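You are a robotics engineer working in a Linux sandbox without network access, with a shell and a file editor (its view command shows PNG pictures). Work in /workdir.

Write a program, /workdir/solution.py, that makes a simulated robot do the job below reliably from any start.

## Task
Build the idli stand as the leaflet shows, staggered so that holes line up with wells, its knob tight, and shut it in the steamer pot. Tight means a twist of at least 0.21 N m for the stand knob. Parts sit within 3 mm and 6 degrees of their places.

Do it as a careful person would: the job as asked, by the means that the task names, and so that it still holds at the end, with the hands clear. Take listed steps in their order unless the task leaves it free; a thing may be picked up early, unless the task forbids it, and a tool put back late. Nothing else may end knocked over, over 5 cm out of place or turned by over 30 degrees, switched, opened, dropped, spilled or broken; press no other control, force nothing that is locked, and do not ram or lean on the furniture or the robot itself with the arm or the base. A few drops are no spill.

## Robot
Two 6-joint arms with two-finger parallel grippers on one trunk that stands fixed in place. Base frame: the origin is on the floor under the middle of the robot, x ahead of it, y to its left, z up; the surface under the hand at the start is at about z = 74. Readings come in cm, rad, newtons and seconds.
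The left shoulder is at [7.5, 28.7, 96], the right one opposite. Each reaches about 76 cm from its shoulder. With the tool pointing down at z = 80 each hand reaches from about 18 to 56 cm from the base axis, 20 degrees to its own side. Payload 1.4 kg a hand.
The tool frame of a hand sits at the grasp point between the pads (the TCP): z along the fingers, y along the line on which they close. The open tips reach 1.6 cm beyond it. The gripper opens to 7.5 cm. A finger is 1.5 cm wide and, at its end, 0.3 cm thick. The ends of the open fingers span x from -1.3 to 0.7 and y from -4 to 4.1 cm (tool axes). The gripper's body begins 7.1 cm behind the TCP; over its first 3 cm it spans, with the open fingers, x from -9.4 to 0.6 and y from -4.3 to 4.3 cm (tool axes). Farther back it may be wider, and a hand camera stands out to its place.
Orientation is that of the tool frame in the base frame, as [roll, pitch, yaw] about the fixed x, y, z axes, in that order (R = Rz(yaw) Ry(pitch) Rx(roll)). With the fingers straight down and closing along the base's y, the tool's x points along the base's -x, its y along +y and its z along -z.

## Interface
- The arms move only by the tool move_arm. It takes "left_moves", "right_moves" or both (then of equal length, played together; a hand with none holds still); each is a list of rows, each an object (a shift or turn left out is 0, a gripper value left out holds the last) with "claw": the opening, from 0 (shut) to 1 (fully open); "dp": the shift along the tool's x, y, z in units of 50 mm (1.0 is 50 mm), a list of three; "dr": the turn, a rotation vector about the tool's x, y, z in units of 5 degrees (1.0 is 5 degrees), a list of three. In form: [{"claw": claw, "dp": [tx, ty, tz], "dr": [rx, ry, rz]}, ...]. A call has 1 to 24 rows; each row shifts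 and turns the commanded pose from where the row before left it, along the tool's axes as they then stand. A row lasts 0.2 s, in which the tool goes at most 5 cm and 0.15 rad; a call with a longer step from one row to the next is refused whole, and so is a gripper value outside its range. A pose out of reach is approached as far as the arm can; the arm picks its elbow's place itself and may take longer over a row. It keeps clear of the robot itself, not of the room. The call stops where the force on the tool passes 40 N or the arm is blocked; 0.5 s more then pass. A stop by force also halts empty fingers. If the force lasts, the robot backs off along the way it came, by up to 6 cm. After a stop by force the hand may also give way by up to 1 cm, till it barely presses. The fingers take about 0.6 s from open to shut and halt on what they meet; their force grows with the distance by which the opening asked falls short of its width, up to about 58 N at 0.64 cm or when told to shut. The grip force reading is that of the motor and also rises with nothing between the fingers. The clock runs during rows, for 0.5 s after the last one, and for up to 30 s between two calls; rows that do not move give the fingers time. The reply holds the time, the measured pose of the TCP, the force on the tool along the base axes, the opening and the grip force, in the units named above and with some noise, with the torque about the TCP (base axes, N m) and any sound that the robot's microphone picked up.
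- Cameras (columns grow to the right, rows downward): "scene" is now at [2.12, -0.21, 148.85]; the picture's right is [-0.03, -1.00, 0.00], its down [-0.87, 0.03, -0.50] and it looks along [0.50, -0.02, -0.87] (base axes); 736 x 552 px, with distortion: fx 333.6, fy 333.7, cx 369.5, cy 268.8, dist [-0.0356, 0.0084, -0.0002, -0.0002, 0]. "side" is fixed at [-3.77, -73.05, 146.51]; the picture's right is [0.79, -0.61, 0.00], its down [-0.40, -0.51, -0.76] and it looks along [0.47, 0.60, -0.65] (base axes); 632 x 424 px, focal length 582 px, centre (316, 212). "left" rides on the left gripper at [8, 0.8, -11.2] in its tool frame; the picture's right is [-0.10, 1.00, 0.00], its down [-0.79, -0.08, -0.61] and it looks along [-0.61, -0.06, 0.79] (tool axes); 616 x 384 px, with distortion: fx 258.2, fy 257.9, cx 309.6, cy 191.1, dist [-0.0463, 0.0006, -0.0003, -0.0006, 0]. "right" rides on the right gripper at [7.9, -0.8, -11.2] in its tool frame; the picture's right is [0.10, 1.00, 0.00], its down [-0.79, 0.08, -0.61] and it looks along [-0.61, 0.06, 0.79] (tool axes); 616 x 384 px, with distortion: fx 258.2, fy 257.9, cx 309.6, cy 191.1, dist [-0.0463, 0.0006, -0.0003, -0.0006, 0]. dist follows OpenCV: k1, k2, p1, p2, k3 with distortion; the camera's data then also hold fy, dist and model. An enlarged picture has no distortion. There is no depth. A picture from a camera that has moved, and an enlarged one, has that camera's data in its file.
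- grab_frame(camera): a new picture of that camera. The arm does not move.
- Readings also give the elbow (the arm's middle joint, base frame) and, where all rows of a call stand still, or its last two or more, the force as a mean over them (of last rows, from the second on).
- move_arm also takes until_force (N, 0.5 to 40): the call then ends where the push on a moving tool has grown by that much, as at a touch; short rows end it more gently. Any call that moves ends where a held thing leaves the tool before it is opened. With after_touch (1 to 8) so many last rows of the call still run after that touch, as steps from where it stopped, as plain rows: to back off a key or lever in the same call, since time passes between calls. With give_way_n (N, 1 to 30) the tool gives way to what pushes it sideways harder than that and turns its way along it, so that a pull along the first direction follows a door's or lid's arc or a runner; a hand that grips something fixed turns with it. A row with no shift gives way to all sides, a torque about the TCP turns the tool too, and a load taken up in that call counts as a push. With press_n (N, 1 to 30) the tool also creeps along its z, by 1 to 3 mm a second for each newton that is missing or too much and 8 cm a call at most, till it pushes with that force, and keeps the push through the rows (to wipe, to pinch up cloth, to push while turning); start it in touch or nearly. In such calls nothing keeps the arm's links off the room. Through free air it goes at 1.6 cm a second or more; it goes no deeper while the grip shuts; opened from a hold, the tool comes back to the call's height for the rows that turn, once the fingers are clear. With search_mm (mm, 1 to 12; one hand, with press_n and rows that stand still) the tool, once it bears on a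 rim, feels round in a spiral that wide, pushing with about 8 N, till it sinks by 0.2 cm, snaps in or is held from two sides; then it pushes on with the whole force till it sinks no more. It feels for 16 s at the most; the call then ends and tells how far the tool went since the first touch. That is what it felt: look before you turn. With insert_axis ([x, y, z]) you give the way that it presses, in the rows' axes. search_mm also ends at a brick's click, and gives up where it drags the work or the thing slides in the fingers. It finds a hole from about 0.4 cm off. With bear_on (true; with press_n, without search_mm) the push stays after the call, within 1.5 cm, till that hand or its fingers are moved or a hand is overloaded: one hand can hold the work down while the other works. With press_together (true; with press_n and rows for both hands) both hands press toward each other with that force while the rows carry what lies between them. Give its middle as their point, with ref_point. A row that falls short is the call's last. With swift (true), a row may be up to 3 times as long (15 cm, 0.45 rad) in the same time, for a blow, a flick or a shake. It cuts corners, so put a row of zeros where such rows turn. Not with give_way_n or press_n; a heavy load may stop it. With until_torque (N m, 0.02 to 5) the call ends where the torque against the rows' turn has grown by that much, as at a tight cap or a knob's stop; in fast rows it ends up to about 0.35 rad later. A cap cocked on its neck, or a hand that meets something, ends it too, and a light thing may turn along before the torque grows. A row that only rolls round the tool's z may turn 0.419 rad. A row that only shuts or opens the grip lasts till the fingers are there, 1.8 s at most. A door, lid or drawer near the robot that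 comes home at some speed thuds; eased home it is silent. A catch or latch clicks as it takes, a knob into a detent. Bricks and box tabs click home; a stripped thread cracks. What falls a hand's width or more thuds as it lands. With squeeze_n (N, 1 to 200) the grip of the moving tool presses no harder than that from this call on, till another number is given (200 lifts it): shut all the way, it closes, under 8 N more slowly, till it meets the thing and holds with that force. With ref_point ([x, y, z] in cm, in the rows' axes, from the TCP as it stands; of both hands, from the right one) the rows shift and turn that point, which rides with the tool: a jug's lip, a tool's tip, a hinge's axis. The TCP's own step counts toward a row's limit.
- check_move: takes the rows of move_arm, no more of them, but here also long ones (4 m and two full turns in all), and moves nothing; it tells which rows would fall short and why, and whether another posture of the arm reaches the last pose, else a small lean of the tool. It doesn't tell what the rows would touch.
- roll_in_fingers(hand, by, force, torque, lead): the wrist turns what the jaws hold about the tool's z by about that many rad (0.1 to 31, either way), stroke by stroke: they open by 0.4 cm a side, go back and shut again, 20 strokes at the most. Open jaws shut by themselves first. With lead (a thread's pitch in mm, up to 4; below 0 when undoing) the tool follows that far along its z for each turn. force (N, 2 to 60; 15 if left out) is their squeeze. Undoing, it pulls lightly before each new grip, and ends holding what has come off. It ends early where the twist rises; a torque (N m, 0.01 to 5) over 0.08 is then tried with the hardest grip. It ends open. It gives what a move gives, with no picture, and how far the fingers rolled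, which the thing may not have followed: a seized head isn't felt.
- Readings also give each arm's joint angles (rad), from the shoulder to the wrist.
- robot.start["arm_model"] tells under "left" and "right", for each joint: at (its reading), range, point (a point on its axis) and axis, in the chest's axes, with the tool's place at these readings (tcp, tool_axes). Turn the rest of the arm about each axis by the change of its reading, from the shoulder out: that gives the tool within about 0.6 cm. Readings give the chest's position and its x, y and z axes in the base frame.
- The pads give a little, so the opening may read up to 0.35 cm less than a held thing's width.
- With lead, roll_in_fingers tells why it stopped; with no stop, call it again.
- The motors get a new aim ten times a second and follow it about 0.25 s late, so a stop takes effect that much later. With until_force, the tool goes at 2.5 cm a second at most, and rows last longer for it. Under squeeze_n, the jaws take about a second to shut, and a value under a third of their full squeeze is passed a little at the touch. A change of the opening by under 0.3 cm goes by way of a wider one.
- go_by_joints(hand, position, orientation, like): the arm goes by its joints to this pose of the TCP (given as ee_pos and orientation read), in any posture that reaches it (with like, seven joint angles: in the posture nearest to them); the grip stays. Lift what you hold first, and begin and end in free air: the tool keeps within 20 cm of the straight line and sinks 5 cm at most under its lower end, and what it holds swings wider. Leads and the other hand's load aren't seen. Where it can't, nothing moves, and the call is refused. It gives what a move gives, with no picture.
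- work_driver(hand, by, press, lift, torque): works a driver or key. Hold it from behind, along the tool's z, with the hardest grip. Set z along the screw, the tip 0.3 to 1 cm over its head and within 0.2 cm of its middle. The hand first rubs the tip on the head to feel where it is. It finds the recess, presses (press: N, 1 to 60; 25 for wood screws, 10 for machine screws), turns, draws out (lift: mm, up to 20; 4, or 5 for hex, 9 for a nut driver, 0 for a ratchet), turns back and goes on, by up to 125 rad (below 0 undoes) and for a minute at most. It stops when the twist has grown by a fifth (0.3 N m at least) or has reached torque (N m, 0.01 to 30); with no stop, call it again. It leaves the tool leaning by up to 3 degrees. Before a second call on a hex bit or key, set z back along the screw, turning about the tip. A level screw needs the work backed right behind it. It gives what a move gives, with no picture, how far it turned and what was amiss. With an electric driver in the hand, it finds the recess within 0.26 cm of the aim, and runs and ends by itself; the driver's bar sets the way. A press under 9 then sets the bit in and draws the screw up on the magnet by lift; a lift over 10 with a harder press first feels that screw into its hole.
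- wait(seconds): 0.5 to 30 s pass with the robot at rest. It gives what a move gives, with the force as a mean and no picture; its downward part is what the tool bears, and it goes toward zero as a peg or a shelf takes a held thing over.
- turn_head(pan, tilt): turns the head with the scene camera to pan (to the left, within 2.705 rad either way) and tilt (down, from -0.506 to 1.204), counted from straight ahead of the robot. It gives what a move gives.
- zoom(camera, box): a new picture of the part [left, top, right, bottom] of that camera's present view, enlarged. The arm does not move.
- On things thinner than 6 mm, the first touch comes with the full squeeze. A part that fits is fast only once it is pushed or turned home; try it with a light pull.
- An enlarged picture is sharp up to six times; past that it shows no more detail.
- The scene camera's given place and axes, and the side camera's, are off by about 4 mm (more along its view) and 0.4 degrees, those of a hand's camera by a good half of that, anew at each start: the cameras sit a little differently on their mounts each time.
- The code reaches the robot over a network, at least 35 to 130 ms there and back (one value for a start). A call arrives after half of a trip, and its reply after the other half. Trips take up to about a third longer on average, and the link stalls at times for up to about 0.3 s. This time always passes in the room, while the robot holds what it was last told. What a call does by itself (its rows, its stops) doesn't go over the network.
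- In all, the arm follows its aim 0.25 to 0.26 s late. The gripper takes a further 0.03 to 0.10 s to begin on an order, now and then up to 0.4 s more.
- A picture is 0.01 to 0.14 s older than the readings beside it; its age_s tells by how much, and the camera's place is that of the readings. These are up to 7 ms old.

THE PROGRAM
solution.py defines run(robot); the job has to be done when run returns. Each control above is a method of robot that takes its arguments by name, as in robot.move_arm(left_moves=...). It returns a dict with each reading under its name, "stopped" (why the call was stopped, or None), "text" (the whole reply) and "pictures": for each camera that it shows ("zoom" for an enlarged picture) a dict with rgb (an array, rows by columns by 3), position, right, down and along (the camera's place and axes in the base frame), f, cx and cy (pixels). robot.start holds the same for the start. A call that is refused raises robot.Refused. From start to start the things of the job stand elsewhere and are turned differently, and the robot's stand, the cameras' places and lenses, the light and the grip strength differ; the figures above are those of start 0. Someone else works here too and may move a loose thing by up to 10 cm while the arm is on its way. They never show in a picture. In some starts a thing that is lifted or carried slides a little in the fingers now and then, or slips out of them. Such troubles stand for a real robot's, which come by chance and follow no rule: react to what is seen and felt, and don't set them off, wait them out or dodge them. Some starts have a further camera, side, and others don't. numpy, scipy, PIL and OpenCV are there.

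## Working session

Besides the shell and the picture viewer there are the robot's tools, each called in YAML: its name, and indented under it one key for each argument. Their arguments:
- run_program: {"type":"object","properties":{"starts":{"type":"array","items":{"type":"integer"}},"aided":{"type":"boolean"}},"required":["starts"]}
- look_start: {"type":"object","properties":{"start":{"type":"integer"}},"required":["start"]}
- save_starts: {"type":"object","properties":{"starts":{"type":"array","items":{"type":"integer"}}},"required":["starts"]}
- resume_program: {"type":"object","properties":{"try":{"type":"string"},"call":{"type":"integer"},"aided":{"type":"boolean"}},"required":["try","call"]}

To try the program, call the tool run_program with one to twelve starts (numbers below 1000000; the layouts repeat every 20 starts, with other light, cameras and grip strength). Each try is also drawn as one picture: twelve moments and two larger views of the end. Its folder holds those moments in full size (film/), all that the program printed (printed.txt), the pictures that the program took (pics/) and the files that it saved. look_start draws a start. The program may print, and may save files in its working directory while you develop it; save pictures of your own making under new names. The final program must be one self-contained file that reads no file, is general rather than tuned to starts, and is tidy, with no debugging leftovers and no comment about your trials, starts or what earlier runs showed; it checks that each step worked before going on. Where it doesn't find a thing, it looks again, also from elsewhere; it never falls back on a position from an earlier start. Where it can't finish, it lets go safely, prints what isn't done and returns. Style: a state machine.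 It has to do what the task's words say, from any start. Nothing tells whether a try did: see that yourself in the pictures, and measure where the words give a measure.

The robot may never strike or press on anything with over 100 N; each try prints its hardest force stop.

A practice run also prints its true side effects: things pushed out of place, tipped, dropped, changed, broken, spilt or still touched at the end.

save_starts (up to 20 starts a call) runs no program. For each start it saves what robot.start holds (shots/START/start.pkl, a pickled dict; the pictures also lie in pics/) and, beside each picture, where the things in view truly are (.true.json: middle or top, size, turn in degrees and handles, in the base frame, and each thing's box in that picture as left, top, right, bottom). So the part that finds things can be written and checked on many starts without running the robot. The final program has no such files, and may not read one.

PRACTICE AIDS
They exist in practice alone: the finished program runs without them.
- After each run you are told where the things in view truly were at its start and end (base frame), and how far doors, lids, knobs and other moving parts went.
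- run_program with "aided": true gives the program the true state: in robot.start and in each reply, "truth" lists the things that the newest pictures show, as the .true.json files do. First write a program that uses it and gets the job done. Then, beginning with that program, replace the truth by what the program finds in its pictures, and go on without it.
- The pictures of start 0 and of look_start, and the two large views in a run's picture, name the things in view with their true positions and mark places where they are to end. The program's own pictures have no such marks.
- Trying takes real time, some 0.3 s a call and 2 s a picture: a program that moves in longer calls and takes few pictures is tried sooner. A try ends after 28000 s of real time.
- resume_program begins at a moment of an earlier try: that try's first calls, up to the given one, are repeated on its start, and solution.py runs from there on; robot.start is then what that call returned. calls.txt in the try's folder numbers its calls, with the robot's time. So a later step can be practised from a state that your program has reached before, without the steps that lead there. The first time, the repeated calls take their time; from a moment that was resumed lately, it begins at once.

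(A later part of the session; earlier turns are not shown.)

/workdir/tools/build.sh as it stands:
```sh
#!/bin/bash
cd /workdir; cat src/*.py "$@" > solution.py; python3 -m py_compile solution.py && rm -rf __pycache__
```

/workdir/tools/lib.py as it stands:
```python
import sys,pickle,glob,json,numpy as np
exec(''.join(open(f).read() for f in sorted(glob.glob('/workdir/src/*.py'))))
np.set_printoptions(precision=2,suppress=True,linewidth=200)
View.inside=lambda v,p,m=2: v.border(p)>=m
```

```bash
cd /workdir; sed -n 1,380p src/g_job.py
```

```text
# ---------------------------------------------------------------- the job

PRESS = 24.0  # N on the knob, so that the stand's foot holds on the table
FREE_TWIST, TIGHT_TWIST, MOST_TWIST = 0.22, 0.37, 0.47  # N m as read, of which the joints' friction takes about 0.11
MOST_SETBACKS, MOST_PICKS = 7, 40
AIMS = np.array([[-0.06, 0, 0], [-0.35, 0, 0], [0.25, 0, 0], [-0.1, 0.25, 0], [-0.1, -0.25, 0]])  # beside the rod
NEAR_RIM = {STAND: Outline(0.08, [(5.41, 0.33, 0, 0, 70), (5.51, 0, 0, 0, 70)]),
            PLATE: Outline(0.08, [(7.554, 0.1, 0.09, 0, 60)]),
            POT: Outline(0.1, [(8.895, 15.44, 0.174, 0, 60), (8.895, 15.44, -0.174, 0, 60)])}


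class Job:
    """The state machine. Each state is a method that does one step and returns the next state.

    begin -> calibrate -> look -> decide -> pick -> a delivery -> look ...
    The deliveries are thread, restagger, draw_near, put_in_pot, cover and set_aside. With the knob on
    the rod, decide leads to reach_knob -> screw ... -> tighten; with nothing to take, to search; with
    the pot shut, to finish.
    A Trouble in any state leads to recover, and from there to look or to give_up.
    """

    def __init__(self, robot):
        self.robot, self.head = robot, Head(robot)
        self.arms = [Arm(robot, side) for side in ("left", "right")]
        self.uncalibrated = list(self.arms)
        self.scene = self.back = None
        self.plan = self.delivery = self.taken = self.stagger = self.stroke = None
        self.tight = self.potted = self.lid_moved = self.searched = False
        self.setbacks = self.picks = self.drawings = self.pressings = self.centrings = self.seatings = 0
        self.turns, self.lead = 0.0, np.array([0.12, 0.0, 0.0])
        self.misses, self.dice = [], np.random.default_rng(0)

    # Getting ready.

    def begin(self):
        """Clears the head's view, levels its camera and finds how far back the work surface is free."""
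        for arm in self.arms:
            self.park(arm)
        self.robot.turn_head(pan=-0.05 + (0, 0.2, -0.2)[self.setbacks % 3], tilt=1.05)
        self.head, self.uncalibrated = Head(self.robot), list(self.arms)
        self.head.look()
        scene = Scene(self.head)
        if len(scene.plates) < 3 or not scene.stand or not scene.pot:
            raise Trouble("the plates, the stand and the pot are not all to be seen")
        self.head.correct(scene.levelling())
        self.back = max([plate.p[0] + 9 for plate in scene.plates] + [scene.pot.p[0] + 12])
        self.scene = Scene(self.head, self.back)
        return self.calibrate

    def calibrate(self):
        """Finds an arm's errors from where its camera sees the plates' holes in several postures."""
        arm, sightings = self.uncalibrated[0], []
        marks = np.vstack([plate.pose.apply(HOLES) for plate in self.scene.plates])
        for pose, middle in calibration_views(arm, self.scene):
            self.travel(arm, pose)
            view = arm.look(middle, 12)
            pivot = Pose(view.pose.p)
            moved, used = fit_spots(view, view.dark_spots(middle), pivot, pivot.local(marks),
                                    deviations(2, 2, 0.1, 0.1), 0.22 * view.focal[0], np.arange(-4, 5) * 2.5 * DEG)
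            if used.sum() >= 18:
                sightings.append((arm.reading, pivot @ moved.inverse() @ view.pose))
                arm.calibrate(sightings)
        self.park(arm)
        if len(sightings) < 4 or (arm.calibrate(sightings) < 4).sum() < 4:
            raise Trouble(f"the {arm.side} hand's camera doesn't agree with the head's")
        self.uncalibrated.remove(arm)
        return self.calibrate if self.uncalibrated else self.look

    # Finding out what is next.

    def look(self):
        for arm in self.arms:
            self.park(arm)
        before, self.scene = self.scene, Scene(self.head, self.back)
        # The table's first picture is kept, since a load hides some of it and the stack is mirrored in it.
        self.scene.overviews = before.overviews[:1] + self.scene.overviews
        if not self.carrier:
            self.scene.find_fallen()
        return self.decide

    def decide(self):
        scene = self.scene
        if self.carrier:
            return self.delivery if self.setbacks < 3 else self.set_aside
        if scene.covered and self.potted and scene.lid.pose.lean < (1.1 + 0.45 * self.seatings) * DEG:
            return self.finish
        if scene.top_knob and not self.tight:
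            far = flat(scene.stand.p - self.nearest_arm(scene.stand).base) > 47.5 and self.drawings < 2
            return self.pick if far and self.prepare(*self.drawing()) else self.reach_knob
        if scene.lacks_small_parts and not self.tight and not self.searched:
            return self.pick if scene.lid and not self.lid_moved and self.prepare(*self.clearing(scene.lid)) else self.search
        if any(self.prepare(*errand) for errand in self.errands()):
            return self.pick
        tried, self.misses = self.misses, []
        return self.decide if len(tried) > 1 else self.search

    def prepare(self, things, goal, delivery):
        self.plan, self.delivery = self.choose_grasp(things, goal), delivery
        return bool(self.plan)

    def errands(self):
        """What to take next, where to and how; after that, what would make way for it."""
        scene = self.scene
        if scene.covered:
            yield ([scene.lid], self.lid_goal(), self.cover) if self.potted else self.clearing(scene.lid)
        elif not scene.stand or not scene.pot:
            return
        elif self.tight and scene.top_plate:
            off_centre = flat(scene.stand.p - scene.pot.p)
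            self.potted = off_centre < np.interp(self.centrings, (2, 4, 6, 7), (0.14, 0.2, 0.3, 1.2))
            if not self.potted:
                yield [scene.built_stand], self.pot_goal(), self.put_in_pot
                if scene.top_knob and not scene.potted and self.drawings < 4:
                    yield self.drawing()
            elif scene.lid:
                yield [scene.lid], self.lid_goal(), self.cover
                yield self.clearing(scene.lid)
        elif self.stagger_error() > 3 * DEG:
            yield [scene.top_plate], self.stagger_goal(), self.restagger
        else:
            self.stagger = None
            yield from (self.clearing(part) for part in scene.small_parts if part.kind.feet)
            yield from self.plate_errands() if scene.top_spacer else self.small_errands()

    def plate_errands(self):
        """A plate that leans on something or crowds the stand goes first."""
        scene, goal = self.scene, self.rod_goal(PLATE)
        yield from (self.clearing(part) for part in scene.small_parts if self.shaded(part, scene.tiers + 1))
        close = [plate for plate in scene.plates if flat(plate.p - scene.stand.p) < 2 * PLATE_RADIUS + 0.5]
        yield [plate for plate in scene.free_plates if plate.pose.lean > 7 * DEG], goal, self.thread
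        if len(close) < 2:
            yield [plate for plate in scene.free_plates if plate in close or not close], goal, self.thread
        if scene.plates:
            yield self.clearing(scene.stand)
        yield scene.free_plates, goal, self.thread

    def small_errands(self):
        """A spacer that the plates would hide or crowd goes first."""
        scene = self.scene
        kind = SPACER if scene.tiers < TIERS else KNOB
        goal, wanted = self.rod_goal(kind), scene.spacers if kind is SPACER else scene.small_parts
        parts = [part for part in wanted if part.kind is kind and not (
            scene.lid and flat(part.p - scene.lid.p) < LID.radius + kind.radius + 0.3)]
        yield [part for part in parts if self.shaded(part, TIERS, 1.0)], goal, self.thread
        yield parts, goal, self.thread
        yield from (self.clearing(part) for part in parts)
        if any(flat(part.p - scene.stand.p) < 22 for part in wanted):
            yield self.clearing(scene.stand)
        if scene.lid and not self.lid_moved:
            yield self.clearing(scene.lid)

    def clearing(self, thing):
        return [thing], self.aside_goal(thing), self.set_aside

    def drawing(self):
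        return [self.scene.top_knob], self.near_goal(), self.draw_near

    def stagger_error(self):
        """How far the plate last put on is turned from its place; 0 where the stand has been moved since."""
        if not self.stagger:
            return 0.0
        top = self.scene.top_plate
        if not top or np.linalg.norm(top.p - self.stagger.p) > 1.5:
            return 0.0
        return abs(wrap(top.pose.yaw - self.stagger.yaw, PLATE_PERIOD))

    def shaded(self, part, tiers, awkward=3.0):
        """Whether a small part would be out of sight or hard to take with so many plates on the stand."""
        if flat(part.p - self.scene.stand.p) > 24:
            return False
        room = self.scene.room([part], [Thing(PLATE, Pose(self.scene.stand.p + plate_height(tiers) * UP))])
        return any(room.hides(point, self.scene.eye) for point in part.p + ring(1.2, 1.0, 4)) or not any(
            cost < awkward for cost, _, _ in grasps(part, self.arms, room))

    def search(self):
        """Looks over the table with the hands' cameras for what the head doesn't see."""
        scene, known, self.searched = self.scene, len(self.scene.things), True
        for arm in self.arms[::-1]:
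            for pose in lookouts(arm, scene.room()):
                self.travel(arm, pose)
                ahead = np.r_[(pose.p + 10 * (pose.R[:, 2] - pose.R[:, 0]))[:2], TABLE]
                scene.gather(arm, [(ahead, 100)] + [(ahead + side * pose.R[:, 1], 13) for side in (-13, 13)])
                if len(scene.things) > known:
                    self.park(arm)
                    return self.decide
            self.park(arm)
        self.setbacks += 2
        raise Trouble("the next part can't be found or reached")

    # Where things go.

    def nearest_arm(self, thing):
        return min(self.arms, key=lambda arm: flat(thing.p - arm.base))

    def rim_marks(self, thing):
        return thing.pose.apply(NEAR_RIM[thing.kind].seen_from(thing.pose.local(self.scene.eye))[0][::4])

    def rod_goal(self, kind):
        scene = self.scene
        if not scene.stand or kind is not (PLATE if scene.top_spacer else SPACER if scene.tiers < TIERS else KNOB):
            return Goal(scene.room(), [], 0)
        room, rod_top = scene.room([scene.stand]), scene.stand.p[2] + ROD_TOP
        seat = scene.stand.p + (COLLAR_TOP + scene.tiers * TIER) * UP
        if kind is SPACER:
            return Goal(room, [seat], rod_top + 2.2 - seat[2], rod_top=rod_top)
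        if kind is KNOB:
            return Goal(room, [seat + THREAD_LENGTH * UP], rod_top + 1.6 - seat[2], twist=-60 * DEG)
        crowded = any(flat(thing.p - seat) < PLATE_RADIUS + thing.kind.radius + 0.5
                      for thing in scene.things if thing not in scene.stack + scene.small_parts + scene.plates)
        seat = seat + SPACER_HEIGHT * UP
        over = np.r_[seat[:2], rod_top + WELL_DEPTH + 2.2]
        yaws = scene.top_plate and scene.top_plate.pose.yaw + STAGGER + PLATE_PERIOD * np.arange(3)
        marks = np.vstack([over + ring(5.5, 0, 16), self.rim_marks(scene.top_plate or scene.stand)])
        return Goal(room, [] if crowded else [seat], over[2] - seat[2], yaws, rod_top, marks=marks, eye=scene.eye)

    def stagger_goal(self):
        top = self.scene.top_plate
        yaw = top.pose.yaw + wrap(self.stagger.yaw - top.pose.yaw, PLATE_PERIOD)
        return Goal(self.scene.room(self.scene.stack), [top.p], 0.5, [yaw])

    def near_goal(self):
        """Places to which the stand can slide, handy for the arm that serves the pot."""
        scene = self.scene
        others = [thing for thing in scene.things if thing not in scene.stack]
        spots = scene.handy_spots(scene.built_stand, others, [self.nearest_arm(scene.pot or scene.stand)], sliding=True)
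        return Goal(scene.room(scene.stack), [np.r_[spot[:2], scene.top_knob.p[2]] for spot in spots], HOVER)

    def pot_goal(self):
        pot = self.scene.pot
        if not pot:
            return Goal(self.scene.room(), [], 0)
        point, rise = pot.p + (POT_FLOOR + KNOB_SEAT) * UP, POT_RIM - POT_FLOOR + 2.2
        marks = np.vstack([point + ring(5.5, z - HUB_HEIGHT) for z in (0, rise)] + [self.rim_marks(pot)])
        return Goal(self.scene.room(self.scene.stack), [point], rise, marks=marks, eye=self.scene.eye)

    def lid_goal(self):
        pot = self.scene.pot
        if not pot:
            return Goal(self.scene.room(), [], 0)
        point, rise = pot.p + LID_SEAT * UP, 6.0
        marks = np.vstack([point + ring(9.0, rise, 16), self.rim_marks(pot)])
        return Goal(self.scene.room([self.scene.lid] + self.scene.stack), [point], rise, marks=marks, eye=self.scene.eye)

    def aside_goal(self, thing, or_back=False):
        """Bare places on the table, the handiest first; a plate only goes back to where it lay."""
        scene, kind = self.scene, thing.kind
        own = scene.stack if kind in (STAND, BUILT_STAND) else [thing]
        others = [other for other in scene.things if other not in own]
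        arms = [self.nearest_arm(scene.stand)] if kind.small and scene.stand else self.arms
        spots = [] if kind is PLATE else scene.handy_spots(thing, others, arms)
        vacant = all(flat(other.p - thing.p) > other.kind.radius + kind.radius - 1.5 for other in others)
        if or_back and (vacant or self.setbacks > MOST_SETBACKS):
            spots.append(thing.p)
        return Goal(scene.room(own), spots, HOVER)

    # Taking things.

    def choose_grasp(self, things, goal):
        """The thing, arm, grasp and way there that suit both the taking and the goal best, or None."""
        scene, options, placings = self.scene, [], {}
        for thing in things if goal.points else []:
            own = scene.stack if thing.kind is BUILT_STAND or thing in scene.stack else [thing]
            rod_top = scene.stand.p[2] + ROD_TOP if thing is scene.top_plate else 0.0
            missed = [arm for arm, place in self.misses if flat(place - thing.p) < 1.5]
            arms = [arm for arm in self.arms if missed.count(arm) < 2]
            options += [(cost + self.dice.uniform(0, self.setbacks), thing, arm, grasp)
                        for cost, arm, grasp in grasps(thing, arms, scene.room(own), rod_top)]
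        ranked = []
        for cost, thing, arm, grasp in sorted(options, key=lambda option: option[0]):
            load = Thing(thing.kind, grasp.inverse() @ thing.pose)
            key = (arm, round(load.pose.R[0, 2], 2)) if goal.yaws is None else len(ranked)
            if key not in placings:
                placings[key] = goal.best(arm, load)[0]
            ranked.append((cost + placings[key], thing, arm, grasp, load))
        for cost, thing, arm, grasp, load in sorted(ranked, key=lambda option: option[0])[:20]:
            if cost < np.inf:
                hover, over = hovering(thing, grasp), goal.best(arm, load)[1]
                path = scene.room().route(arm, arm.goal, hover, hand_balls(thing.kind.opening))
                onward = flat(over.p - thing.p) < 1.5 or self.haul(arm, load, thing, hover, over @ load.pose.inverse())
                if path and onward and arm.allows(path + [grasp]):
                    return thing, arm, grasp, path
        return None

    def pick(self):
        thing, arm, grasp, path = self.plan
        kind = thing.kind
        self.picks += 1
        self.misses.append((arm, thing.p))
        arm.trim = np.zeros(6)
        arm.follow(path, kind.opening)
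        arm.settle(0.3, 1)
        seen = self.sight(arm, thing)
        grasp = grasp.shifted(seen.apply(kind.grip * UP) - thing.pose.apply(kind.grip * UP))
        arm.way_out = grasp.p[2] + HOVER + kind.radius * np.sin(seen.lean)
        if thing is self.scene.top_plate:
            arm.way_out = max(arm.way_out, self.scene.stand.p[2] + ROD_TOP + 2)
        arm.sink(grasp, (HOVER, 1.0, 0) if flat(seen.p - thing.p) > 0.8 else (1.0, 0), seen.R[:, 2])
        arm.settle(0.15, 2)
        self.close_on(arm, kind, kind.squeeze)
        self.misses.clear()
        if kind is LID:  # its dark knob looks smaller, and so farther down, than it is
            seen.p[2] = TABLE if seen.p[2] < TABLE + 0.15 and thing.pose.lean < 2 * DEG else seen.p[2] + 0.2
        arm.load, self.taken = Thing(kind, arm.pose.inverse() @ seen), Thing(kind, seen)
        arm.bear(kind.weight + (kind is STAND) * self.scene.tiers * PLATE.weight)
        self.lid_moved |= kind is LID
        uncovers = kind is LID and (self.scene.covered or self.delivery == self.set_aside)
        return self.look if uncovers else self.delivery

    def sight(self, arm, thing):
        """Where a hand's camera sees a thing that should be close before it; if need be it searches wider."""
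        kind = thing.kind
        sigma = deviations(0.5, 0.3, 0.01, 0.1) if kind is PLATE else deviations(0.3, 0.2, 0.002, 0.1)
        for least, doubt in ((0.4, 0.0), (0.55, 1.4)):
            view = arm.look(thing.pose.apply(kind.grip * UP), (9 if kind is PLATE else 3.3) + doubt)
            loose = np.sin(thing.pose.lean) * deviations(1, 1, 0.1) + doubt * deviations(0.6, 0.3, 0, 0)
            pose, share = kind.handle.fit(view, thing.pose, sigma + loose, 1.2 + doubt + np.sin(thing.pose.lean))
            if share > least:
                return Pose(pose.p, thing.pose.R) if kind.feet else pose  # the fingers will turn a lying part
        raise Trouble(f"the {kind.name} is not where it was")

    def close_on(self, arm, kind, squeeze):
        arm.grip(0, squeeze_n=squeeze)
        if not max(kind.width - 0.5, 0.15) < arm.opening < kind.width + 0.2:
            raise Trouble(f"the fingers have not closed on the {kind.name}")

    @property
    def carrier(self):
        return next((arm for arm in self.arms if arm.load), None)

    # Getting about.

    def withdraw(self, arm):
        """Lifts the hand clear, and its load out of the pot; an empty one leans as much more as its reach needs."""
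        rise, pot = (arm.way_out or 0.0) - arm.goal.p[2], self.scene and self.scene.pot
        if arm.load and pot and flat(arm.load_pose.p - pot.p) < POT.radius:
            rise = max(rise, pot.p[2] + POT_RIM + 2 - arm.load_pose.apply(arm.load.kind.hull)[:, 2].min())
        if rise > 0.2:
            raised = arm.goal.shifted(rise * UP)
            ends = (raised @ Pose(np.zeros(3), rot_y(-lean * DEG)) for lean in (0, 8, 16, 24))
            arm.slide(next((end for end in ends if arm.load or arm.margin(end) > 0.08), raised), 6 if arm.load else 12)
            if not arm.load and arm.lag[2] > 1.8:
                raise Trouble(f"something hangs on the {arm.side} hand")
        arm.way_out = None

    def haul(self, arm, load, taken, start, end, winding=False):
        """A way for an arm with a load, which is no longer where it was taken, or None."""
        gone = [thing for thing in self.scene.things if thing.kind is not POT and flat(thing.p - taken.p) < 1]
        return self.scene.room(gone).route(arm, start, end, hand_balls(load.kind.width),
                                           load.pose.apply(load.kind.hull), 13, winding)

    def route(self, arm, end, opening, winding):
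        if arm.load:
            return self.haul(arm, arm.load, self.taken, arm.goal, end, winding)
        room = self.scene.room() if self.scene else Room([], 75.0)
        return room.route(arm, arm.goal, end, hand_balls(opening or arm.opening), winding=winding)

    def travel(self, arm, *ends, opening=None):
        """Goes to the first of some poses to which there is a way; with none, a load just lifted is put back."""
        self.withdraw(arm)
        paths = (self.route(arm, end, opening, winding)
                 for winding in (False, True) for end in ends if arm.margin(end) > 0.05)
        path = next(filter(None, paths), None)
        if not path:
            if arm.load and flat(arm.load_pose.p - self.taken.p) < 1.5:
                self.put_down(arm, self.taken.pose)
            raise Trouble(f"there is no way for the {arm.side} arm")
        arm.trim = np.zeros(6)
        arm.follow(path, opening)

    def park(self, arm):
        """Takes an arm out of the head's view; a load stays upright and over the table."""
        if arm.parked:
            return
        side = np.sign(arm.base[1])
        if arm.load:
            tilt = stance(arm, arm.goal)[4]
            height = max(97, TABLE + 12 - (arm.load.pose.apply(arm.load.kind.hull) @ arm.goal.R[2]).min())
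            self.travel(arm, *[pose_at(arm, reach, side * 40 * DEG, height, 0, tilt) for reach in (29, 34, 40, 46, 52)])
        else:
            self.travel(arm, Pose([20, side * 52, 100], hand_axes(side * 50 * DEG, 20 * DEG)))
```

```bash
cd /workdir; sed -n 381,740p src/g_job.py
```

```text
        if arm.adrift and not arm.load:
            arm.realign()
        arm.parked = True

    def carry(self, arm, goal):
        """Brings the load over its goal; returns the pose in which it is to be let go, or None."""
        _, over, end = goal.best(arm, arm.load)
        if end and flat(arm.load_pose.p - end.p) > 1.5:
            self.travel(arm, arm.tip_for(over))
            arm.settle(0.3, 2)
        if end:
            arm.way_out = arm.tip_for(over).p[2]
        return end

    def bring(self, arm, pose, within=0.07, speed=6.0):
        arm.slide(arm.tip_for(pose), speed)
        arm.settle(within)

    def put_down(self, arm, pose):
        self.bring(arm, pose.shifted(0.7 * UP), 0.15)
        arm.way_out = arm.way_out or arm.goal.p[2] + HOVER
        arm.slide(arm.goal.shifted(-0.8 * UP), 2)
        self.let_go(arm, arm.load.kind.opening)

    def let_go(self, arm, opening):
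        with contextlib.suppress(Trouble):
            arm.bear(0.0)
        arm.release(opening)
        self.withdraw(arm)

    # Watching a load.

    def track(self, arm, view):
        """Learns from a picture how the load sits in the fingers; tells whether it was seen."""
        kind = arm.load.kind
        outline = {LID: LID.outline, BUILT_STAND: PLATE.outline}.get(kind, kind.handle)
        offset = Pose(-HUB_HEIGHT * UP * (kind is BUILT_STAND))

        def fit(sigma):
            pose, share = outline.fit(view, arm.load_pose @ offset, sigma, 1.1)
            return pose @ offset.inverse(), share

        firm = fit(deviations(0.25, 0.15, 0.01 if kind is BUILT_STAND else 0.004, 0.1))
        slid = fit(deviations(0.5, 0.5, 0.15, 0.1))
        pose, share = slid if slid[1] > firm[1] + 0.13 else firm
        if kind is LID:  # glare alters its apparent size, so the arm knows its height better than the picture
            sight = pose.p - view.pose.p
            pose = pose.shifted(sight * (arm.load_pose.p[2] - pose.p[2]) / sight[2])
        if share > 0.3:
            arm.load.pose = arm.pose.inverse() @ pose
        return share > 0.3

    def confirm(self, arm, view, thing):
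        """Makes sure by its near rim, as far as the arm leaves it in sight, that a thing has not been moved."""
        in_sight = share_in_sight(arm, arm.pose, hand_balls(arm.opening), self.rim_marks(thing), self.scene.eye)
        pose, share = NEAR_RIM[thing.kind].fit(view, thing.pose, deviations(0.2, 0.01, 0.002), 0.4)
        if in_sight > 0.3 and (share < 0.5 * in_sight or flat(pose.p - thing.p) > 0.4):
            raise Trouble(f"the {'pot' if thing.kind is POT else 'stand'} is not where it was")

    def find_rod(self, arm):
        """The rod's tip, as the camera sees it that also watches the load over it.

        A hand's camera tells its distance poorly, so that is averaged with where the head saw the stand.
        """
        scene, kind = self.scene, arm.load.kind
        known = scene.stand.p + ROD_TOP * UP
        if kind is PLATE:
            below = scene.top_plate or scene.stand
            view = self.head.look((arm.load_pose.p + below.p) / 2, 13)
            self.confirm(arm, view, below)
            self.track(arm, view)
            return known
        view = arm.look(known - 1.1 * UP, 2.4)
        stand, share = (ROD_IN_HUB if kind is KNOB else ROD).fit(view, scene.stand.pose, deviations(0.5, 0.5, 0.002), 1.0)
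        if kind is KNOB:  # the hub is easier to find, but has play on the rod
            stand, share = ROD_TIP.fit(view, stand, deviations(0.1, 0.02, 0.002), 0.08)
        if share < 0.4:
            raise Trouble("the stand is not where it was")
        if not self.track(arm, arm.look(arm.load_pose.apply(kind.grip * UP), kind.grip + 1.2)):
            raise Trouble(f"the {kind.name} sits badly in the fingers")
        tip = stand.apply(ROD_TOP * UP)
        sight = (tip - view.pose.p) / np.linalg.norm(tip - view.pose.p)
        return tip + sight * ((known - tip) @ sight) / 2

    def steer(self, arm, pose, within):
        """Brings the load to a pose over the pot, by what the head sees of both."""
        pot = self.scene.pot
        for _ in range(4):
            view = self.head.look((arm.load_pose.p + pot.p + POT_RIM * UP) / 2, 11 + 0.25 * (pose.p[2] - pot.p[2] - 14))
            if pose.p[2] > pot.p[2] + POT_RIM + 2:
                self.confirm(arm, view, pot)
            self.track(arm, view)
            foot = arm.load.kind.hull[:, 2].min() * UP
            if max(flat(arm.load_pose.apply(point) - pose.apply(point)) for point in (foot, 0 * UP)) < within:
                return
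            self.bring(arm, pose, 0.6 * within, 4)

    # The deliveries.

    def thread(self):
        """Lowers a spacer, a plate or the knob onto the rod; where it catches on the tip, it tries beside."""
        arm = self.carrier
        kind, goal = arm.load.kind, self.rod_goal(arm.load.kind)
        end = self.carry(arm, goal)
        if not end:
            return self.set_aside
        self.stagger = Pose(goal.points[0], end.R) if kind is PLATE and self.scene.tiers else None
        ahead = rot_z(bearing(arm.goal.R[:, 1]) - np.pi / 2)
        for offset in AIMS:
            at_tip = self.line_up(arm, end.R, ahead @ offset)
            if self.slip_on(arm, at_tip):
                break
            arm.bear(kind.weight)
            arm.slide(arm.goal.shifted((arm.way_out - arm.goal.p[2]) * UP), 6)
        else:
            raise Trouble(f"the {kind.name} doesn't go onto the rod")
        if kind is KNOB:
            arm.load, self.turns = None, 0.0
            arm.turn_about(at_tip.p, goal.twist)
        else:
            depth = self.scene.stand.p[2] + ROD_TOP - (goal.best(arm, arm.load)[2] or end).p[2]
            arm.slide(arm.tip_for(at_tip.shifted((0.1 - depth) * UP)), 5)
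            if arm.lag[2] < -1.2 or flat(arm.lag) > 0.8:
                raise Trouble(f"the {kind.name} sticks on the rod")
        self.let_go(arm, kind.opening)
        self.setbacks = 0
        return self.look

    def line_up(self, arm, turn, offset):
        """Centres the load over the rod and returns its pose at the tip; the joints have play, so it looks anew."""
        for _ in range(4):
            at_tip = Pose(self.find_rod(arm) + offset, turn)
            if flat(arm.load_pose.p - at_tip.p) < 0.1:
                break
            tip = arm.tip_for(at_tip)
            arm.sink(tip, [arm.way_out - tip.p[2]])
        return at_tip

    def slip_on(self, arm, at_tip):
        """Lowers the load over the rod's tip in steps too short to slide it off; tells whether it went on."""
        def went(depth):
            offset = arm.load_pose.p - at_tip.p
            return offset[2] < -depth and flat(offset) < 0.6

        arm.sink(arm.tip_for(at_tip), (1.2, 0.55, -0.8))
        if not went(0.35):
            return False
        if arm.load.kind is KNOB:
            arm.bear(-3.0)
            return went(0.72)
        arm.slide(arm.goal.shifted(-0.7 * UP), 4)
        return went(0.9)

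    def restagger(self):
        arm = self.carrier
        error = wrap(self.stagger.yaw - arm.load_pose.yaw, PLATE_PERIOD)
        axis, arm.load = arm.load_pose.p, None
        arm.turn_about(axis, error, 4 * DEG)
        self.let_go(arm, PLATE.opening)
        return self.look

    def draw_near(self):
        """Slides the stand over the table by its knob, with a light push that keeps a loose knob on the rod."""
        arm = self.carrier
        end, knob = self.near_goal().best(arm, arm.load)[2], arm.load_pose
        self.drawings += 1
        tip, arm.load = arm.tip_for(Pose(np.r_[(end or knob).p[:2], knob.p[2]], (end or knob).R)), None
        arm.bear(-2.0)
        arm.slide(tip, 3)
        self.let_go(arm, KNOB.opening)
        return self.look

    def put_in_pot(self):
        """Lowers the stand into the pot; the soft arm shifts as it lets go, so it aims off by the last miss."""
        arm = self.carrier
        end = self.carry(arm, self.pot_goal())
        if not end:
            return self.set_aside
        if arm.load_pose.p[2] > end.p[2] + POT_RIM:
            self.steer(arm, Pose(np.r_[end.p[:2], arm.load_pose.p[2]], end.R), 0.3)
            for height in (12, 6):
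                self.bring(arm, end.shifted(height * UP), 0.2)
        else:
            end = Pose(end.p, rot_z(arm.load_pose.yaw))
        end = end.shifted(self.lead + 0.5 * UP)
        self.bring(arm, end, 0.1, 4)
        self.steer(arm, end, 0.08)
        arm.slide(arm.goal.shifted(-0.5 * UP), 1.5)
        self.centrings += 1
        arm.way_out = arm.goal.p[2] + HOVER + 1
        self.let_go(arm, BUILT_STAND.opening)
        self.setbacks = 0
        following = self.look()
        if self.scene.potted:
            self.lead[:2] += 0.8 * np.clip(self.scene.pot.p - self.scene.stand.p, -0.4, 0.4)[:2]
        return following

    def cover(self):
        """Sets the lid on the pot; where it rests on the rim, it tries nearer and farther and keeps the deepest place."""
        arm = self.carrier
        end = self.carry(arm, self.lid_goal())
        if not end:
            return self.set_aside
        if arm.load_pose.p[2] < end.p[2] + 3:
            end = Pose(end.p, rot_z(arm.load_pose.yaw))
        self.bring(arm, end.shifted(4.5 * UP), 0.15)
        self.steer(arm, end.shifted(4.5 * UP), 0.3)
        self.bring(arm, end.shifted(1.5 * UP), 0.08, 4)
        self.steer(arm, end.shifted(1.5 * UP), 0.08)
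        over, away, tries = arm.goal, heading(bearing(end.p - self.scene.eye)), []
        for offset in (0, -0.3, 0.3, -0.6, 0.6):
            tries.append((self.set_on_pot(arm, over.shifted(offset * away)), offset))
            if tries[-1][0] < 0.12:
                self.seatings += 1
                break
        else:
            self.set_on_pot(arm, over.shifted(min(tries)[1] * away))
        self.let_go(arm, LID.opening)
        self.setbacks = 0
        return self.look

    def set_on_pot(self, arm, over):
        """Lowers the lid from a pose over the pot under a light push; tells how far above its seat it stays."""
        if arm.weight < 0:
            arm.bear(LID.weight)
            arm.slide(over, 4)
            arm.settle(0.08)
        arm.slide(over.shifted(-1.5 * UP), 2)
        arm.bear(-1.5)
        return -arm.lag[2]

    def set_aside(self):
        arm = self.carrier
        end = self.carry(arm, self.aside_goal(self.taken, or_back=True))
        if not end:
            raise Trouble(f"there is no place for the {arm.load.kind.name}")
        self.put_down(arm, end)
        return self.look

    # The knob.

    def reach_knob(self):
        """Chooses a stroke, brings the open hand down round the knob and grips it."""
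        stroke = self.stroke = Stroke.best(self.arms, self.scene)
        if not stroke:
            raise Trouble("no hand can turn the knob")
        arm = stroke.arm
        self.travel(arm, stroke.grasp(0.5).shifted(HOVER * UP), opening=stroke.OPENING)
        arm.settle(0.3, 1)
        seen = self.sight(arm, stroke.plate)
        stroke.axis = (stroke.axis + seen.p) / 2
        stroke.plate.pose = Pose(stroke.axis, rot_z(seen.yaw))
        arm.way_out = arm.goal.p[2]
        arm.slide(stroke.grasp(0.5), 5)
        self.take_knob()
        return self.screw

    def take_knob(self):
        """Swings the open hand back round the knob and grips; tells how far the top plate has turned since."""
        stroke = self.stroke
        arm, plate = stroke.arm, stroke.plate
        back = wrap(bearing(stroke.grasp().R[:, 1]) - bearing(arm.goal.R[:, 1]) - 2.5) + 2.5
        arm.turn_about(plate.p, back)
        seen = self.sight(arm, plate)
        if flat(seen.p - plate.p) > 1.5:
            raise Trouble("the stand is not where it was")
        turned, plate.pose = wrap(seen.yaw - plate.pose.yaw, PLATE_PERIOD), Pose(plate.p, rot_z(seen.yaw))
        stroke.axis = seen.p
        arm.goal = stroke.grasp()
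        arm.settle(0.25, 2)
        self.close_on(arm, KNOB, KNOB.squeeze)
        return abs(turned)

    def screw(self):
        """Turns the knob down by one stroke that also draws the stand back; once seated, the stand turns with it."""
        stroke = self.stroke
        arm = stroke.arm
        arm.weight = -3.0
        arm.turn_about((stroke.axis + stroke.plate.p) / 2, -stroke.angle, until_torque=0.5)
        blocked = arm.stopped
        self.turns += stroke.angle / (2 * np.pi)
        arm.release(stroke.OPENING)
        return self.tighten if self.take_knob() > 20 * DEG or blocked or self.turns > 7.5 else self.screw

    def tighten(self):
        """Presses the stand onto the table, so that it can't turn along, and twists the knob tight."""
        stroke = self.stroke
        arm, enough = stroke.arm, TIGHT_TWIST - 0.02 * min(self.pressings, 2)
        self.close_on(arm, KNOB, BUILT_STAND.squeeze)
        arm.bear(-min(PRESS + 3 * self.pressings, arm.most_press(arm.goal), 30))
        twists = np.zeros(0)
        for _ in range(int(min(stroke.angle, 100 * DEG) / (8 * DEG))):
            arm.turn_about(stroke.axis, -8 * DEG, 4 * DEG)
            twists = np.append(twists, arm.torque[2])
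            if twists[-1] > MOST_TWIST or (twists > enough).sum() > 2 or flat(arm.lag) > 1.5:
                break
        self.tight = twists[-1] > MOST_TWIST or (twists > enough).sum() > 1
        arm.bear(0.0)
        arm.release(stroke.OPENING)
        if self.tight:
            self.withdraw(arm)
            self.setbacks = 0
            return self.look
        self.setbacks += 1
        if self.setbacks > MOST_SETBACKS:
            raise Trouble("the knob doesn't get tight")
        self.take_knob()
        if twists.max() < FREE_TWIST:
            self.turns = min(self.turns, 6.0)
            return self.screw
        self.pressings += 1
        return self.tighten

    # Endings.

    def recover(self, trouble):
        """Frees the hands from where they are, keeping hold of a load, and looks again."""
        print(f"Looking again: {trouble}.")
        self.setbacks += 1
        for arm in self.arms:
            if not arm.load and not arm.parked:
                with contextlib.suppress(Trouble, self.robot.Refused):
                    self.let_go(arm, np.clip(arm.opening + 1.5, KNOB.opening, FULL_OPENING))
        if self.setbacks > MOST_SETBACKS:
            return self.give_up
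        return self.begin if self.uncalibrated else self.look

    def give_up(self):
        with contextlib.suppress(Trouble, self.robot.Refused):
            if self.carrier:
                self.set_aside()
        for arm in self.arms:
            with contextlib.suppress(Trouble, self.robot.Refused):
                self.park(arm)
        steps = [("stacking the spacers and plates", self.tight or self.scene and self.scene.tiers == TIERS),
                 ("tightening the knob", self.tight), ("setting the stand in the pot", self.potted),
                 ("shutting the pot", False), ("putting down what a hand holds", not self.carrier)]
        print("Not done: " + ", ".join(step for step, done in steps if not done) + ".")

    def finish(self):
        print("The stand is built, its knob is tight and it is shut in the pot.")


def run(robot):
    job = Job(robot)
    state = job.begin
    while state:
        try:
            state = job.give_up() if job.picks > MOST_PICKS else state()
        except (Trouble, robot.Refused) as trouble:
            state = job.recover(trouble)
```

```bash
cd /workdir; cat v/lim.py; cat tools/spy.py; ls v tools; cat v/s9.py
```

```text
LIMIT=1300


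# ======================= dev logging
import builtins, pickle
np.set_printoptions(precision=2, suppress=True, linewidth=220)
_log = open('log.txt', 'w'); _T0 = time.time(); FITS = []; STATES = {}
LIMIT = globals().get('LIMIT', 1500)
def log(*a): builtins.print(*a, file=_log, flush=True)
class Halt(BaseException): pass
class Spy:
    def __init__(s, robot, n=0):
        s.r = robot; s.start = robot.start; s.Refused = robot.Refused; s.n = n; s.t = robot.start['time']; s.truth = robot.start.get('truth') or []; s.pic = 0
    def __getattr__(s, name):
        def call(**kw):
            s.n += 1
            try: r = getattr(s.r, name)(**kw)
            except s.Refused as e: log('  REFUSED', s.n, name, e); raise
            s.t = r.get('time') or s.t
            if r.get('pictures'): s.pic = s.n
            if r.get('pictures') and 'truth' in r: s.truth = r['truth']
            extra = [l for l in r['text'].split('\n') if l and not l.startswith(('left_', 'right_', 'left joints', 'right joints', 'chest', 'head', 'time', 'stops so far'))]
            if name not in ('zoom', 'grab_frame') and (r.get('stopped') or extra) and 'every row is in reach' not in r['text']: log('  !', s.n, name, r.get('stopped'), extra)
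            if s.t > LIMIT: raise Halt
            return r
        return call
TN = {'lying spacer': 'spacer sleeve', 'spacer': 'spacer sleeve', 'plate': 'idli plate', 'knob': 'stand knob', 'lid': 'steamer lid', 'pot': 'steamer pot', 'stand': 'idli stand', 'built stand': 'stand knob'}
def err(kind, pose):
    T = [t for t in SPY.truth if t['name'] == TN.get(kind.name)]
    if not T: return ''
    f = lambda t: np.r_[t['centre'][:2], t['foot_top_z'][1] - (HUB_HEIGHT if kind is PLATE else kind.body[-1][1])]
    t = min(T, key=lambda t: np.linalg.norm(f(t) - pose.p))
    return 'ERR %s%s tilt %s' % (pose.p - f(t), ' yaw %.0f' % (wrap(pose.yaw - (t['yaw'] + 30) * DEG, PLATE_PERIOD) / DEG) if kind is PLATE else '', t.get('tilt'))
def ps(pose): return '%s yaw %.0f lean %.1f' % (pose.p, pose.yaw / DEG, pose.lean / DEG)
def st(arm, pose=None): return stance(arm, pose or arm.goal) * [1, 1 / DEG, 1, 1 / DEG, 1 / DEG]
def wrapm(cls, name, before=None, after=None):
    f = getattr(cls, name)
    def g(*a, **k):
        if before: before(*a, **k)
        r = f(*a, **k)
        if after: after(r, *a, **k)
        return r
    g.__name__ = name; setattr(cls, name, g)
VERBOSE = [False]
def keep(tag, view, guess, sigma, reach, r):
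    FITS.append(dict(tag=tag, call=getattr(view, 'call', 0), vp=view.pose.p, vR=view.pose.R, gp=guess.p, gR=guess.R, sigma=sigma, reach=reach, p=r[0].p, R=r[0].R, share=r[1]))
    if VERBOSE[0]: log('      fit', tag, 'pic', getattr(view, 'call', 0), 'moved', r[0].p - guess.p, 'lean %.1f yaw %.0f' % (r[0].lean / DEG, r[0].yaw / DEG), 'share %.2f' % r[1])
wrapm(View, '__init__', after=lambda r, v, *a: setattr(v, 'call', SPY.pic))
ONAME = {id(ROD): 'ROD', id(ROD_TIP): 'ROD_TIP', id(ROD_IN_HUB): 'ROD_IN_HUB', id(THREADED_SPACER): 'THREADED_SPACER', id(BARE_SEAT): 'BARE_SEAT'}
for _k in 'SPACER LYING_SPACER LYING_KNOB PLATE KNOB LID POT STAND'.split():
    ONAME.setdefault(id(globals()[_k].outline), _k + '.outline'); ONAME.setdefault(id(globals()[_k].handle), _k + '.handle')
    if globals()[_k] in NEAR_RIM: ONAME[id(NEAR_RIM[globals()[_k]])] = 'NEAR_RIM[%s]' % _k
wrapm(Outline, 'fit', after=lambda r, o, *a: keep(ONAME.get(id(o), '?'), *a, r))
def save_state(job):
    pp = lambda p: p and (p.p, p.R)
    STATES[SPY.n] = dict(level=pp(job.head.level), lens=pp(job.head.lens.pose), back=job.back, stagger=pp(job.stagger),
        flags={k: v for k, v in vars(job).items() if isinstance(v, (bool, int, float, np.bool_)) and k != 'back'}, taken=job.taken and (job.taken.kind.name, pp(job.taken.pose)), delivery=job.delivery and job.delivery.__name__,
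        arms=[dict(error=a.error, aim=pp(a.aim), goal=pp(a.goal), trim=a.trim, weight=a.weight, parked=a.parked, reading=pp(a.reading), opening=a.opening, load=a.load and (a.load.kind.name, pp(a.load.pose))) for a in job.arms])
def enter(name):
    def f(job, *a):
        VERBOSE[0] = name not in ('look', 'begin', 'search')
        log('== %s call %d t %.0f real %.0f cpu %.0f' % (name, SPY.n, SPY.t, time.time() - _T0, time.process_time()), *a)
        if name == 'pick': log('   ', job.plan[0].kind.name, job.plan[0].p, job.plan[1].side, st(job.plan[1], job.plan[2]), '->', job.delivery.__name__)
    return f
for _n in 'begin calibrate look search pick thread restagger draw_near put_in_pot cover set_aside reach_knob screw tighten recover give_up finish'.split(): wrapm(Job, _n, before=enter(_n))
def scene_start(sc, *a):
    if JOB[0] and not JOB[0].uncalibrated: save_state(JOB[0]); log('    state at call', SPY.n)
def scene_log(r, sc, *a):
    log('    scene tiers', sc.tiers, 'top_spacer', sc.top_spacer, 'covered', sc.covered, 'plates', len(sc.plates), 'spacers', len(sc.spacers), 'knob', bool(sc.knob))
    seen = []
    for t in [t for t in (sc.stand, sc.top_plate, sc.top_knob, sc.pot, sc.lid, sc.knob) if t] + sc.spacers + sc.plates:
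        key = (t.kind.name, *np.round(t.p * 2))
        if not any(k[0] == key[0] and np.abs(np.subtract(k[1:], key[1:])).max() <= 1 for k in LAST) or t is sc.top_plate: log('      ', t.kind.name, ps(t.pose))
        seen.append(key)
    LAST[:] = seen
LAST = []; JOB = [None]
wrapm(Scene, '__init__', before=scene_start); wrapm(Scene, 'gather', after=scene_log)
wrapm(Job, 'sight', after=lambda r, j, arm, t: log('    sight', t.kind.name, r.p, 'off', r.p - t.p, err(t.kind, r)))
wrapm(Job, 'track', after=lambda r, j, arm, v: log('    track', r, ps(arm.load_pose), err(arm.load.kind, arm.load_pose)))
wrapm(Job, 'find_rod', after=lambda r, j, arm: log('    rod', r, 'off', r - j.scene.stand.p - ROD_TOP * UP, st(arm), err(STAND, Pose(r - ROD_TOP * UP))))
wrapm(Job, 'line_up', after=lambda r, j, arm, *a: log('    lined', arm.load_pose.p - r.p))
wrapm(Job, 'slip_on', after=lambda r, j, arm, at: log('    slip_on', r, arm.load_pose.p - at.p))
wrapm(Arm, 'take_readings', after=lambda r, a, reply: setattr(a, 'force', np.array(reply[a.side + '_force'])))
wrapm(Arm, 'bear', after=lambda r, a, w: log('    bear %.1f' % w, SPY.n, lagtxt(a)))
wrapm(Arm, 'release', after=lambda r, a, w: log('    release', SPY.n, 'opening %.2f' % a.opening, lagtxt(a)))
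lagtxt = lambda a: '%s lag %s F %s T %s' % (a.pose.p, a.lag / [1, 1, 1, DEG, DEG, DEG], a.force, a.torque)
wrapm(Arm, 'settle', after=lambda r, a, *k: log('    settle', SPY.n, lagtxt(a), 'trim', a.trim[:3]))
wrapm(Arm, 'slide', after=lambda r, a, *k, **kw: log('    slide', SPY.n, lagtxt(a)))
wrapm(Arm, 'turn_about', after=lambda r, a, p, ang, *k, **kw: log('    turn %.0f' % (ang / DEG), SPY.n, lagtxt(a)))
wrapm(Arm, 'grip', after=lambda r, a, *k, **kw: log('    grip', SPY.n, 'opening %.2f' % a.opening, lagtxt(a)))
wrapm(Arm, 'calibrate', after=lambda r, a, s: log('    cal', a.side, r, a.error / np.r_[[DEG] * 6, [1] * 6, [DEG] * 7] if len(s) > 5 else ''))
def resume(job, s):
    P = lambda t: t and Pose(*t); K = {k.name: k for k in (LYING_KNOB, LYING_SPACER, SPACER, PLATE, KNOB, LID, STAND, BUILT_STAND)}
    job.head.level, job.head.lens.pose, job.back, job.stagger = P(s['level']), P(s['lens']), s['back'], P(s['stagger'])
    vars(job).update(s['flags']); job.uncalibrated = []; job.delivery = s['delivery'] and getattr(job, s['delivery']); job.taken = s['taken'] and Thing(K[s['taken'][0]], P(s['taken'][1]))
    for a, d in zip(job.arms, s['arms']):
        vars(a).update(d); a.aim, a.goal, a.reading = P(d['aim']), P(d['goal']), P(d['reading']); a.load = d['load'] and Thing(K[d['load'][0]], P(d['load'][1]))
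    Job.begin = lambda self: self.look
    job.scene = type('Before', (), dict(overviews=[]))
def made(r, job, robot):
    JOB[0] = job
    if 'RESUME' in globals(): resume(job, RESUME)
wrapm(Job, '__init__', after=made)
_run = run
def run(robot):
    global SPY
    SPY = Spy(robot, globals().get('CALL', 0))
    if 'RESUME' in globals(): SPY.start = START
    try: _run(SPY)
    except Halt: builtins.print('dev halt')
    except Exception:
        import traceback; log(traceback.format_exc()); builtins.print('CRASH', traceback.format_exc()[-400:])
    finally:
        log('END call %d t %.0f real %.0f cpu %.0f' % (SPY.n, SPY.t, time.time() - _T0, time.process_time()))
        s0 = dict(SPY.start, pictures={k: dict(p, rgb=np.zeros_like(p['rgb'])) for k, p in SPY.start['pictures'].items()})
        import zlib
        open('dev.pkl', 'wb').write(zlib.compress(pickle.dumps(dict(fits=FITS, states=STATES, start=s0))))
wrapm(Scene, 'find_fallen', after=lambda r, sc: log('    fallen?', [(t.kind.name, ps(t.pose)) for t in sc.plates + [sc.lid] if t and t.pose.lean > 5 * DEG]) if any(t and t.pose.lean > 5 * DEG for t in sc.plates + [sc.lid]) else None)
tools:
build.sh
cal1.py
cal2.py
cal3.py
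cal4.py
data.py
dev.py
e1.py
e10.py
e11.py
e12.py
e2.py
e3.py
e4.py
e5.py
e6.py
e7.py
e8.py
e8lib.py
e9.py
ed.py
embed.py
explib.py
fake.py
ik.py
keep.py
kin.py
knob.py
lib.py
mock.py
offlib.py
res.py
runlib.py
sheet.py
spy.py
tile.py

v:
a.png
aa1.png
aa1.py
aa2.py
aa3.py
aa4.py
aa5.png
aa5.py
aa6.py
aa7.png
aa7.py
ab1.png
ab1.py
ab2.py
ab3.png
ab3.py
b.png
c.png
cal1.pkl
cal3.pkl
dbg1.py
dbg2.py
dbg3.py
dbg4.py
e1.py
e2.py
e27.py
e28.py
e29.py
e3.py
ed1.py
ed2.py
ed3.py
ed4.py
ed5.py
ed6.py
ed7.py
ed8.py
ed9.py
exp_drop.py
exp_fric.py
exp_inject.py
exp_k.py
exp_lid.py
hand.pkl
j1.py
k1.pkl
k1.txt
k2.pkl
knobs.pkl
levels.pkl
lim.py
m1.out
m1.txt
m2.out
m2.txt
m3.py
mem.py
o1.txt
o2.txt
p1.png
p1.py
p2.pkl
p2.py
p3.png
p3.py
p4.py
p5.png
p5.py
p6.py
p7.py
p8.py
p9.py
q1.py
q2.py
q3.py
q4.py
q5.py
q6.py
q7.py
q8.py
r1.py
r1.txt
r2.py
r2.txt
reg.py
reg1.txt
rodviews.pkl
s1.py
s2.py
s3.py
s4.py
s5.py
s6.py
s7.py
s8.py
s9.py
sheet0.png
sheet12.png
sheet16.png
sheet4.png
sheet8.png
src_018
src_019
src_023
src_024
src_025
src_026
src_028
src_029
src_old
t.png
t1.py
t10.py
t2.png
t2.py
t3.py
t4.py
t5.py
t6.py
t7.py
t8.py
t9.py
u1.py
u10.py
u11.py
u2.py
u3.py
u4.py
u5.py
u6.py
u7.py
u8.py
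u9.py
w1.py
w2.py
x.png
x1.py
x2.py
x3.py
y1.py
y2.py
y3.py
y4.py
y5.py
y6.py
y7.py
y8.py
z1.out
z1.py
z2.py
z3.pkl
z3.py
z4.py
z5.py
z6.py
z7.py
z8.py
exec(open('/workdir/tools/runlib.py').read())
np.set_printoptions(precision=1,suppress=True,linewidth=200)
rng=np.random.default_rng(1); KIND=LYING_KNOB if sys.argv[1]=='k' else LYING_SPACER
for n in sys.argv[2:]:
  R=Run(n); st=sorted(R.dev['states']); j=replay(R,st[-1] if '198' in n else st[6]); sc=j.scene; j.setbacks=0
  for a in j.arms: a.load=None
  for trial in range(7):
    while True:
        p=np.r_[rng.uniform(22,56),rng.uniform(-40,5),TABLE+0.2-KIND.hull[:,2].min()]
        if all(flat(p-t.p)>t.kind.radius+3 for t in sc.things if t is not sc.knob): break
    pose=Pose(p,rot_z(rng.uniform(0,6.3))@rot_y(rng.choice([0,18])*DEG*(KIND is LYING_KNOB)))
    if trial==0 and '198' in n and KIND is LYING_KNOB: pose=sc.knob.pose
    out='%s yaw %.0f:'%(pose.p[:2],pose.yaw/DEG)
    for k in range(5):
        sc.knob=Thing(KIND,pose); e=j.clearing(sc.knob)
        if not j.prepare(*e): out+=' NONE'; break
        t,arm,g,path=j.plan; load=Thing(t.kind,g.inverse()@t.pose); b=e[1].best(arm,load); pose=b[2]
        out+=' %s t%.0f->%s t%.0f lean %.0f |'%(arm.side[0],stance(arm,g)[4]/DEG,pose.p[:2],stance(arm,b[2]@load.pose.inverse())[4]/DEG,pose.lean/DEG)
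        if pose.lean>1: break
    print(n[-3:],out,flush=True)
```

```bash
cd /workdir; tools/build.sh; (time python3 tools/mock.py 1 15 3 8) 2>&1 | tail -30
```

```text
1  sim 736 cpu 13 stroke ('r', 180, 6) rspace t47 drop2.8 | rplate t47 drop1.5 | rspace t47 drop0.1 | rplate t47 drop0.1 | rspace t25 drop0.1 | lplate t40 drop0.1 | rspace t16 drop0.1 | rplate t40 drop0.1 | rknob t-32 drop-0.1 ASIDE[ 28. -16.] | rknob t25 drop0.7 | rstand t40 drop-0.0 | rlid t25 drop-0.0 | >The stand is built, its knob is tight and it is shut in the pot.
15  sim 715 cpu 13 stroke ('r', 180, 6) rspace t47 drop2.8 | lplate t47 drop1.5 | rspace t33 drop1.6 | lplate t40 drop0.1 | lspace t47 drop0.1 | rplate t25 drop0.1 | rspace t47 drop0.1 | lplate t33 drop0.1 | lknob t47 drop0.7 | rstand t40 drop-0.0 | rlid t25 drop-0.0 | >The stand is built, its knob is tight and it is shut in the pot.
3  sim 757 cpu 13 stroke ('l', 180, 16) lspace t47 drop2.8 | lplate t47 drop1.5 | lspace t47 drop0.1 | lplate t40 drop0.1 | rspace t33 drop0.1 | lplate t33 drop0.1 | rlid t6 drop-0.1 ASIDE[ 50. -39.] | rspace t40 drop0.1 | lplate t33 drop0.1 | lknob t47 drop0.7 | lstand t25 drop-0.0 ASIDE[41.  3.] | rstand t53 drop-0.0 | rlid t55 drop-0.0 | >The stand is built, its knob is tight and it is shut in the pot.
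8  sim 711 cpu 15 stroke ('r', 180, 6) rspace t47 drop2.8 | lplate t47 drop1.5 | lspace t51 drop0.1 | lplate t40 drop0.1 | lspace t40 drop0.1 | rplate t16 drop0.1 | rspace t33 drop0.1 | lplate t33 drop0.1 | lknob t47 drop0.7 | rstand t33 drop-0.0 | rlid t25 drop-0.0 | >The stand is built, its knob is tight and it is shut in the pot.

real	0m54.219s
user	0m54.145s
sys	0m0.236s
```

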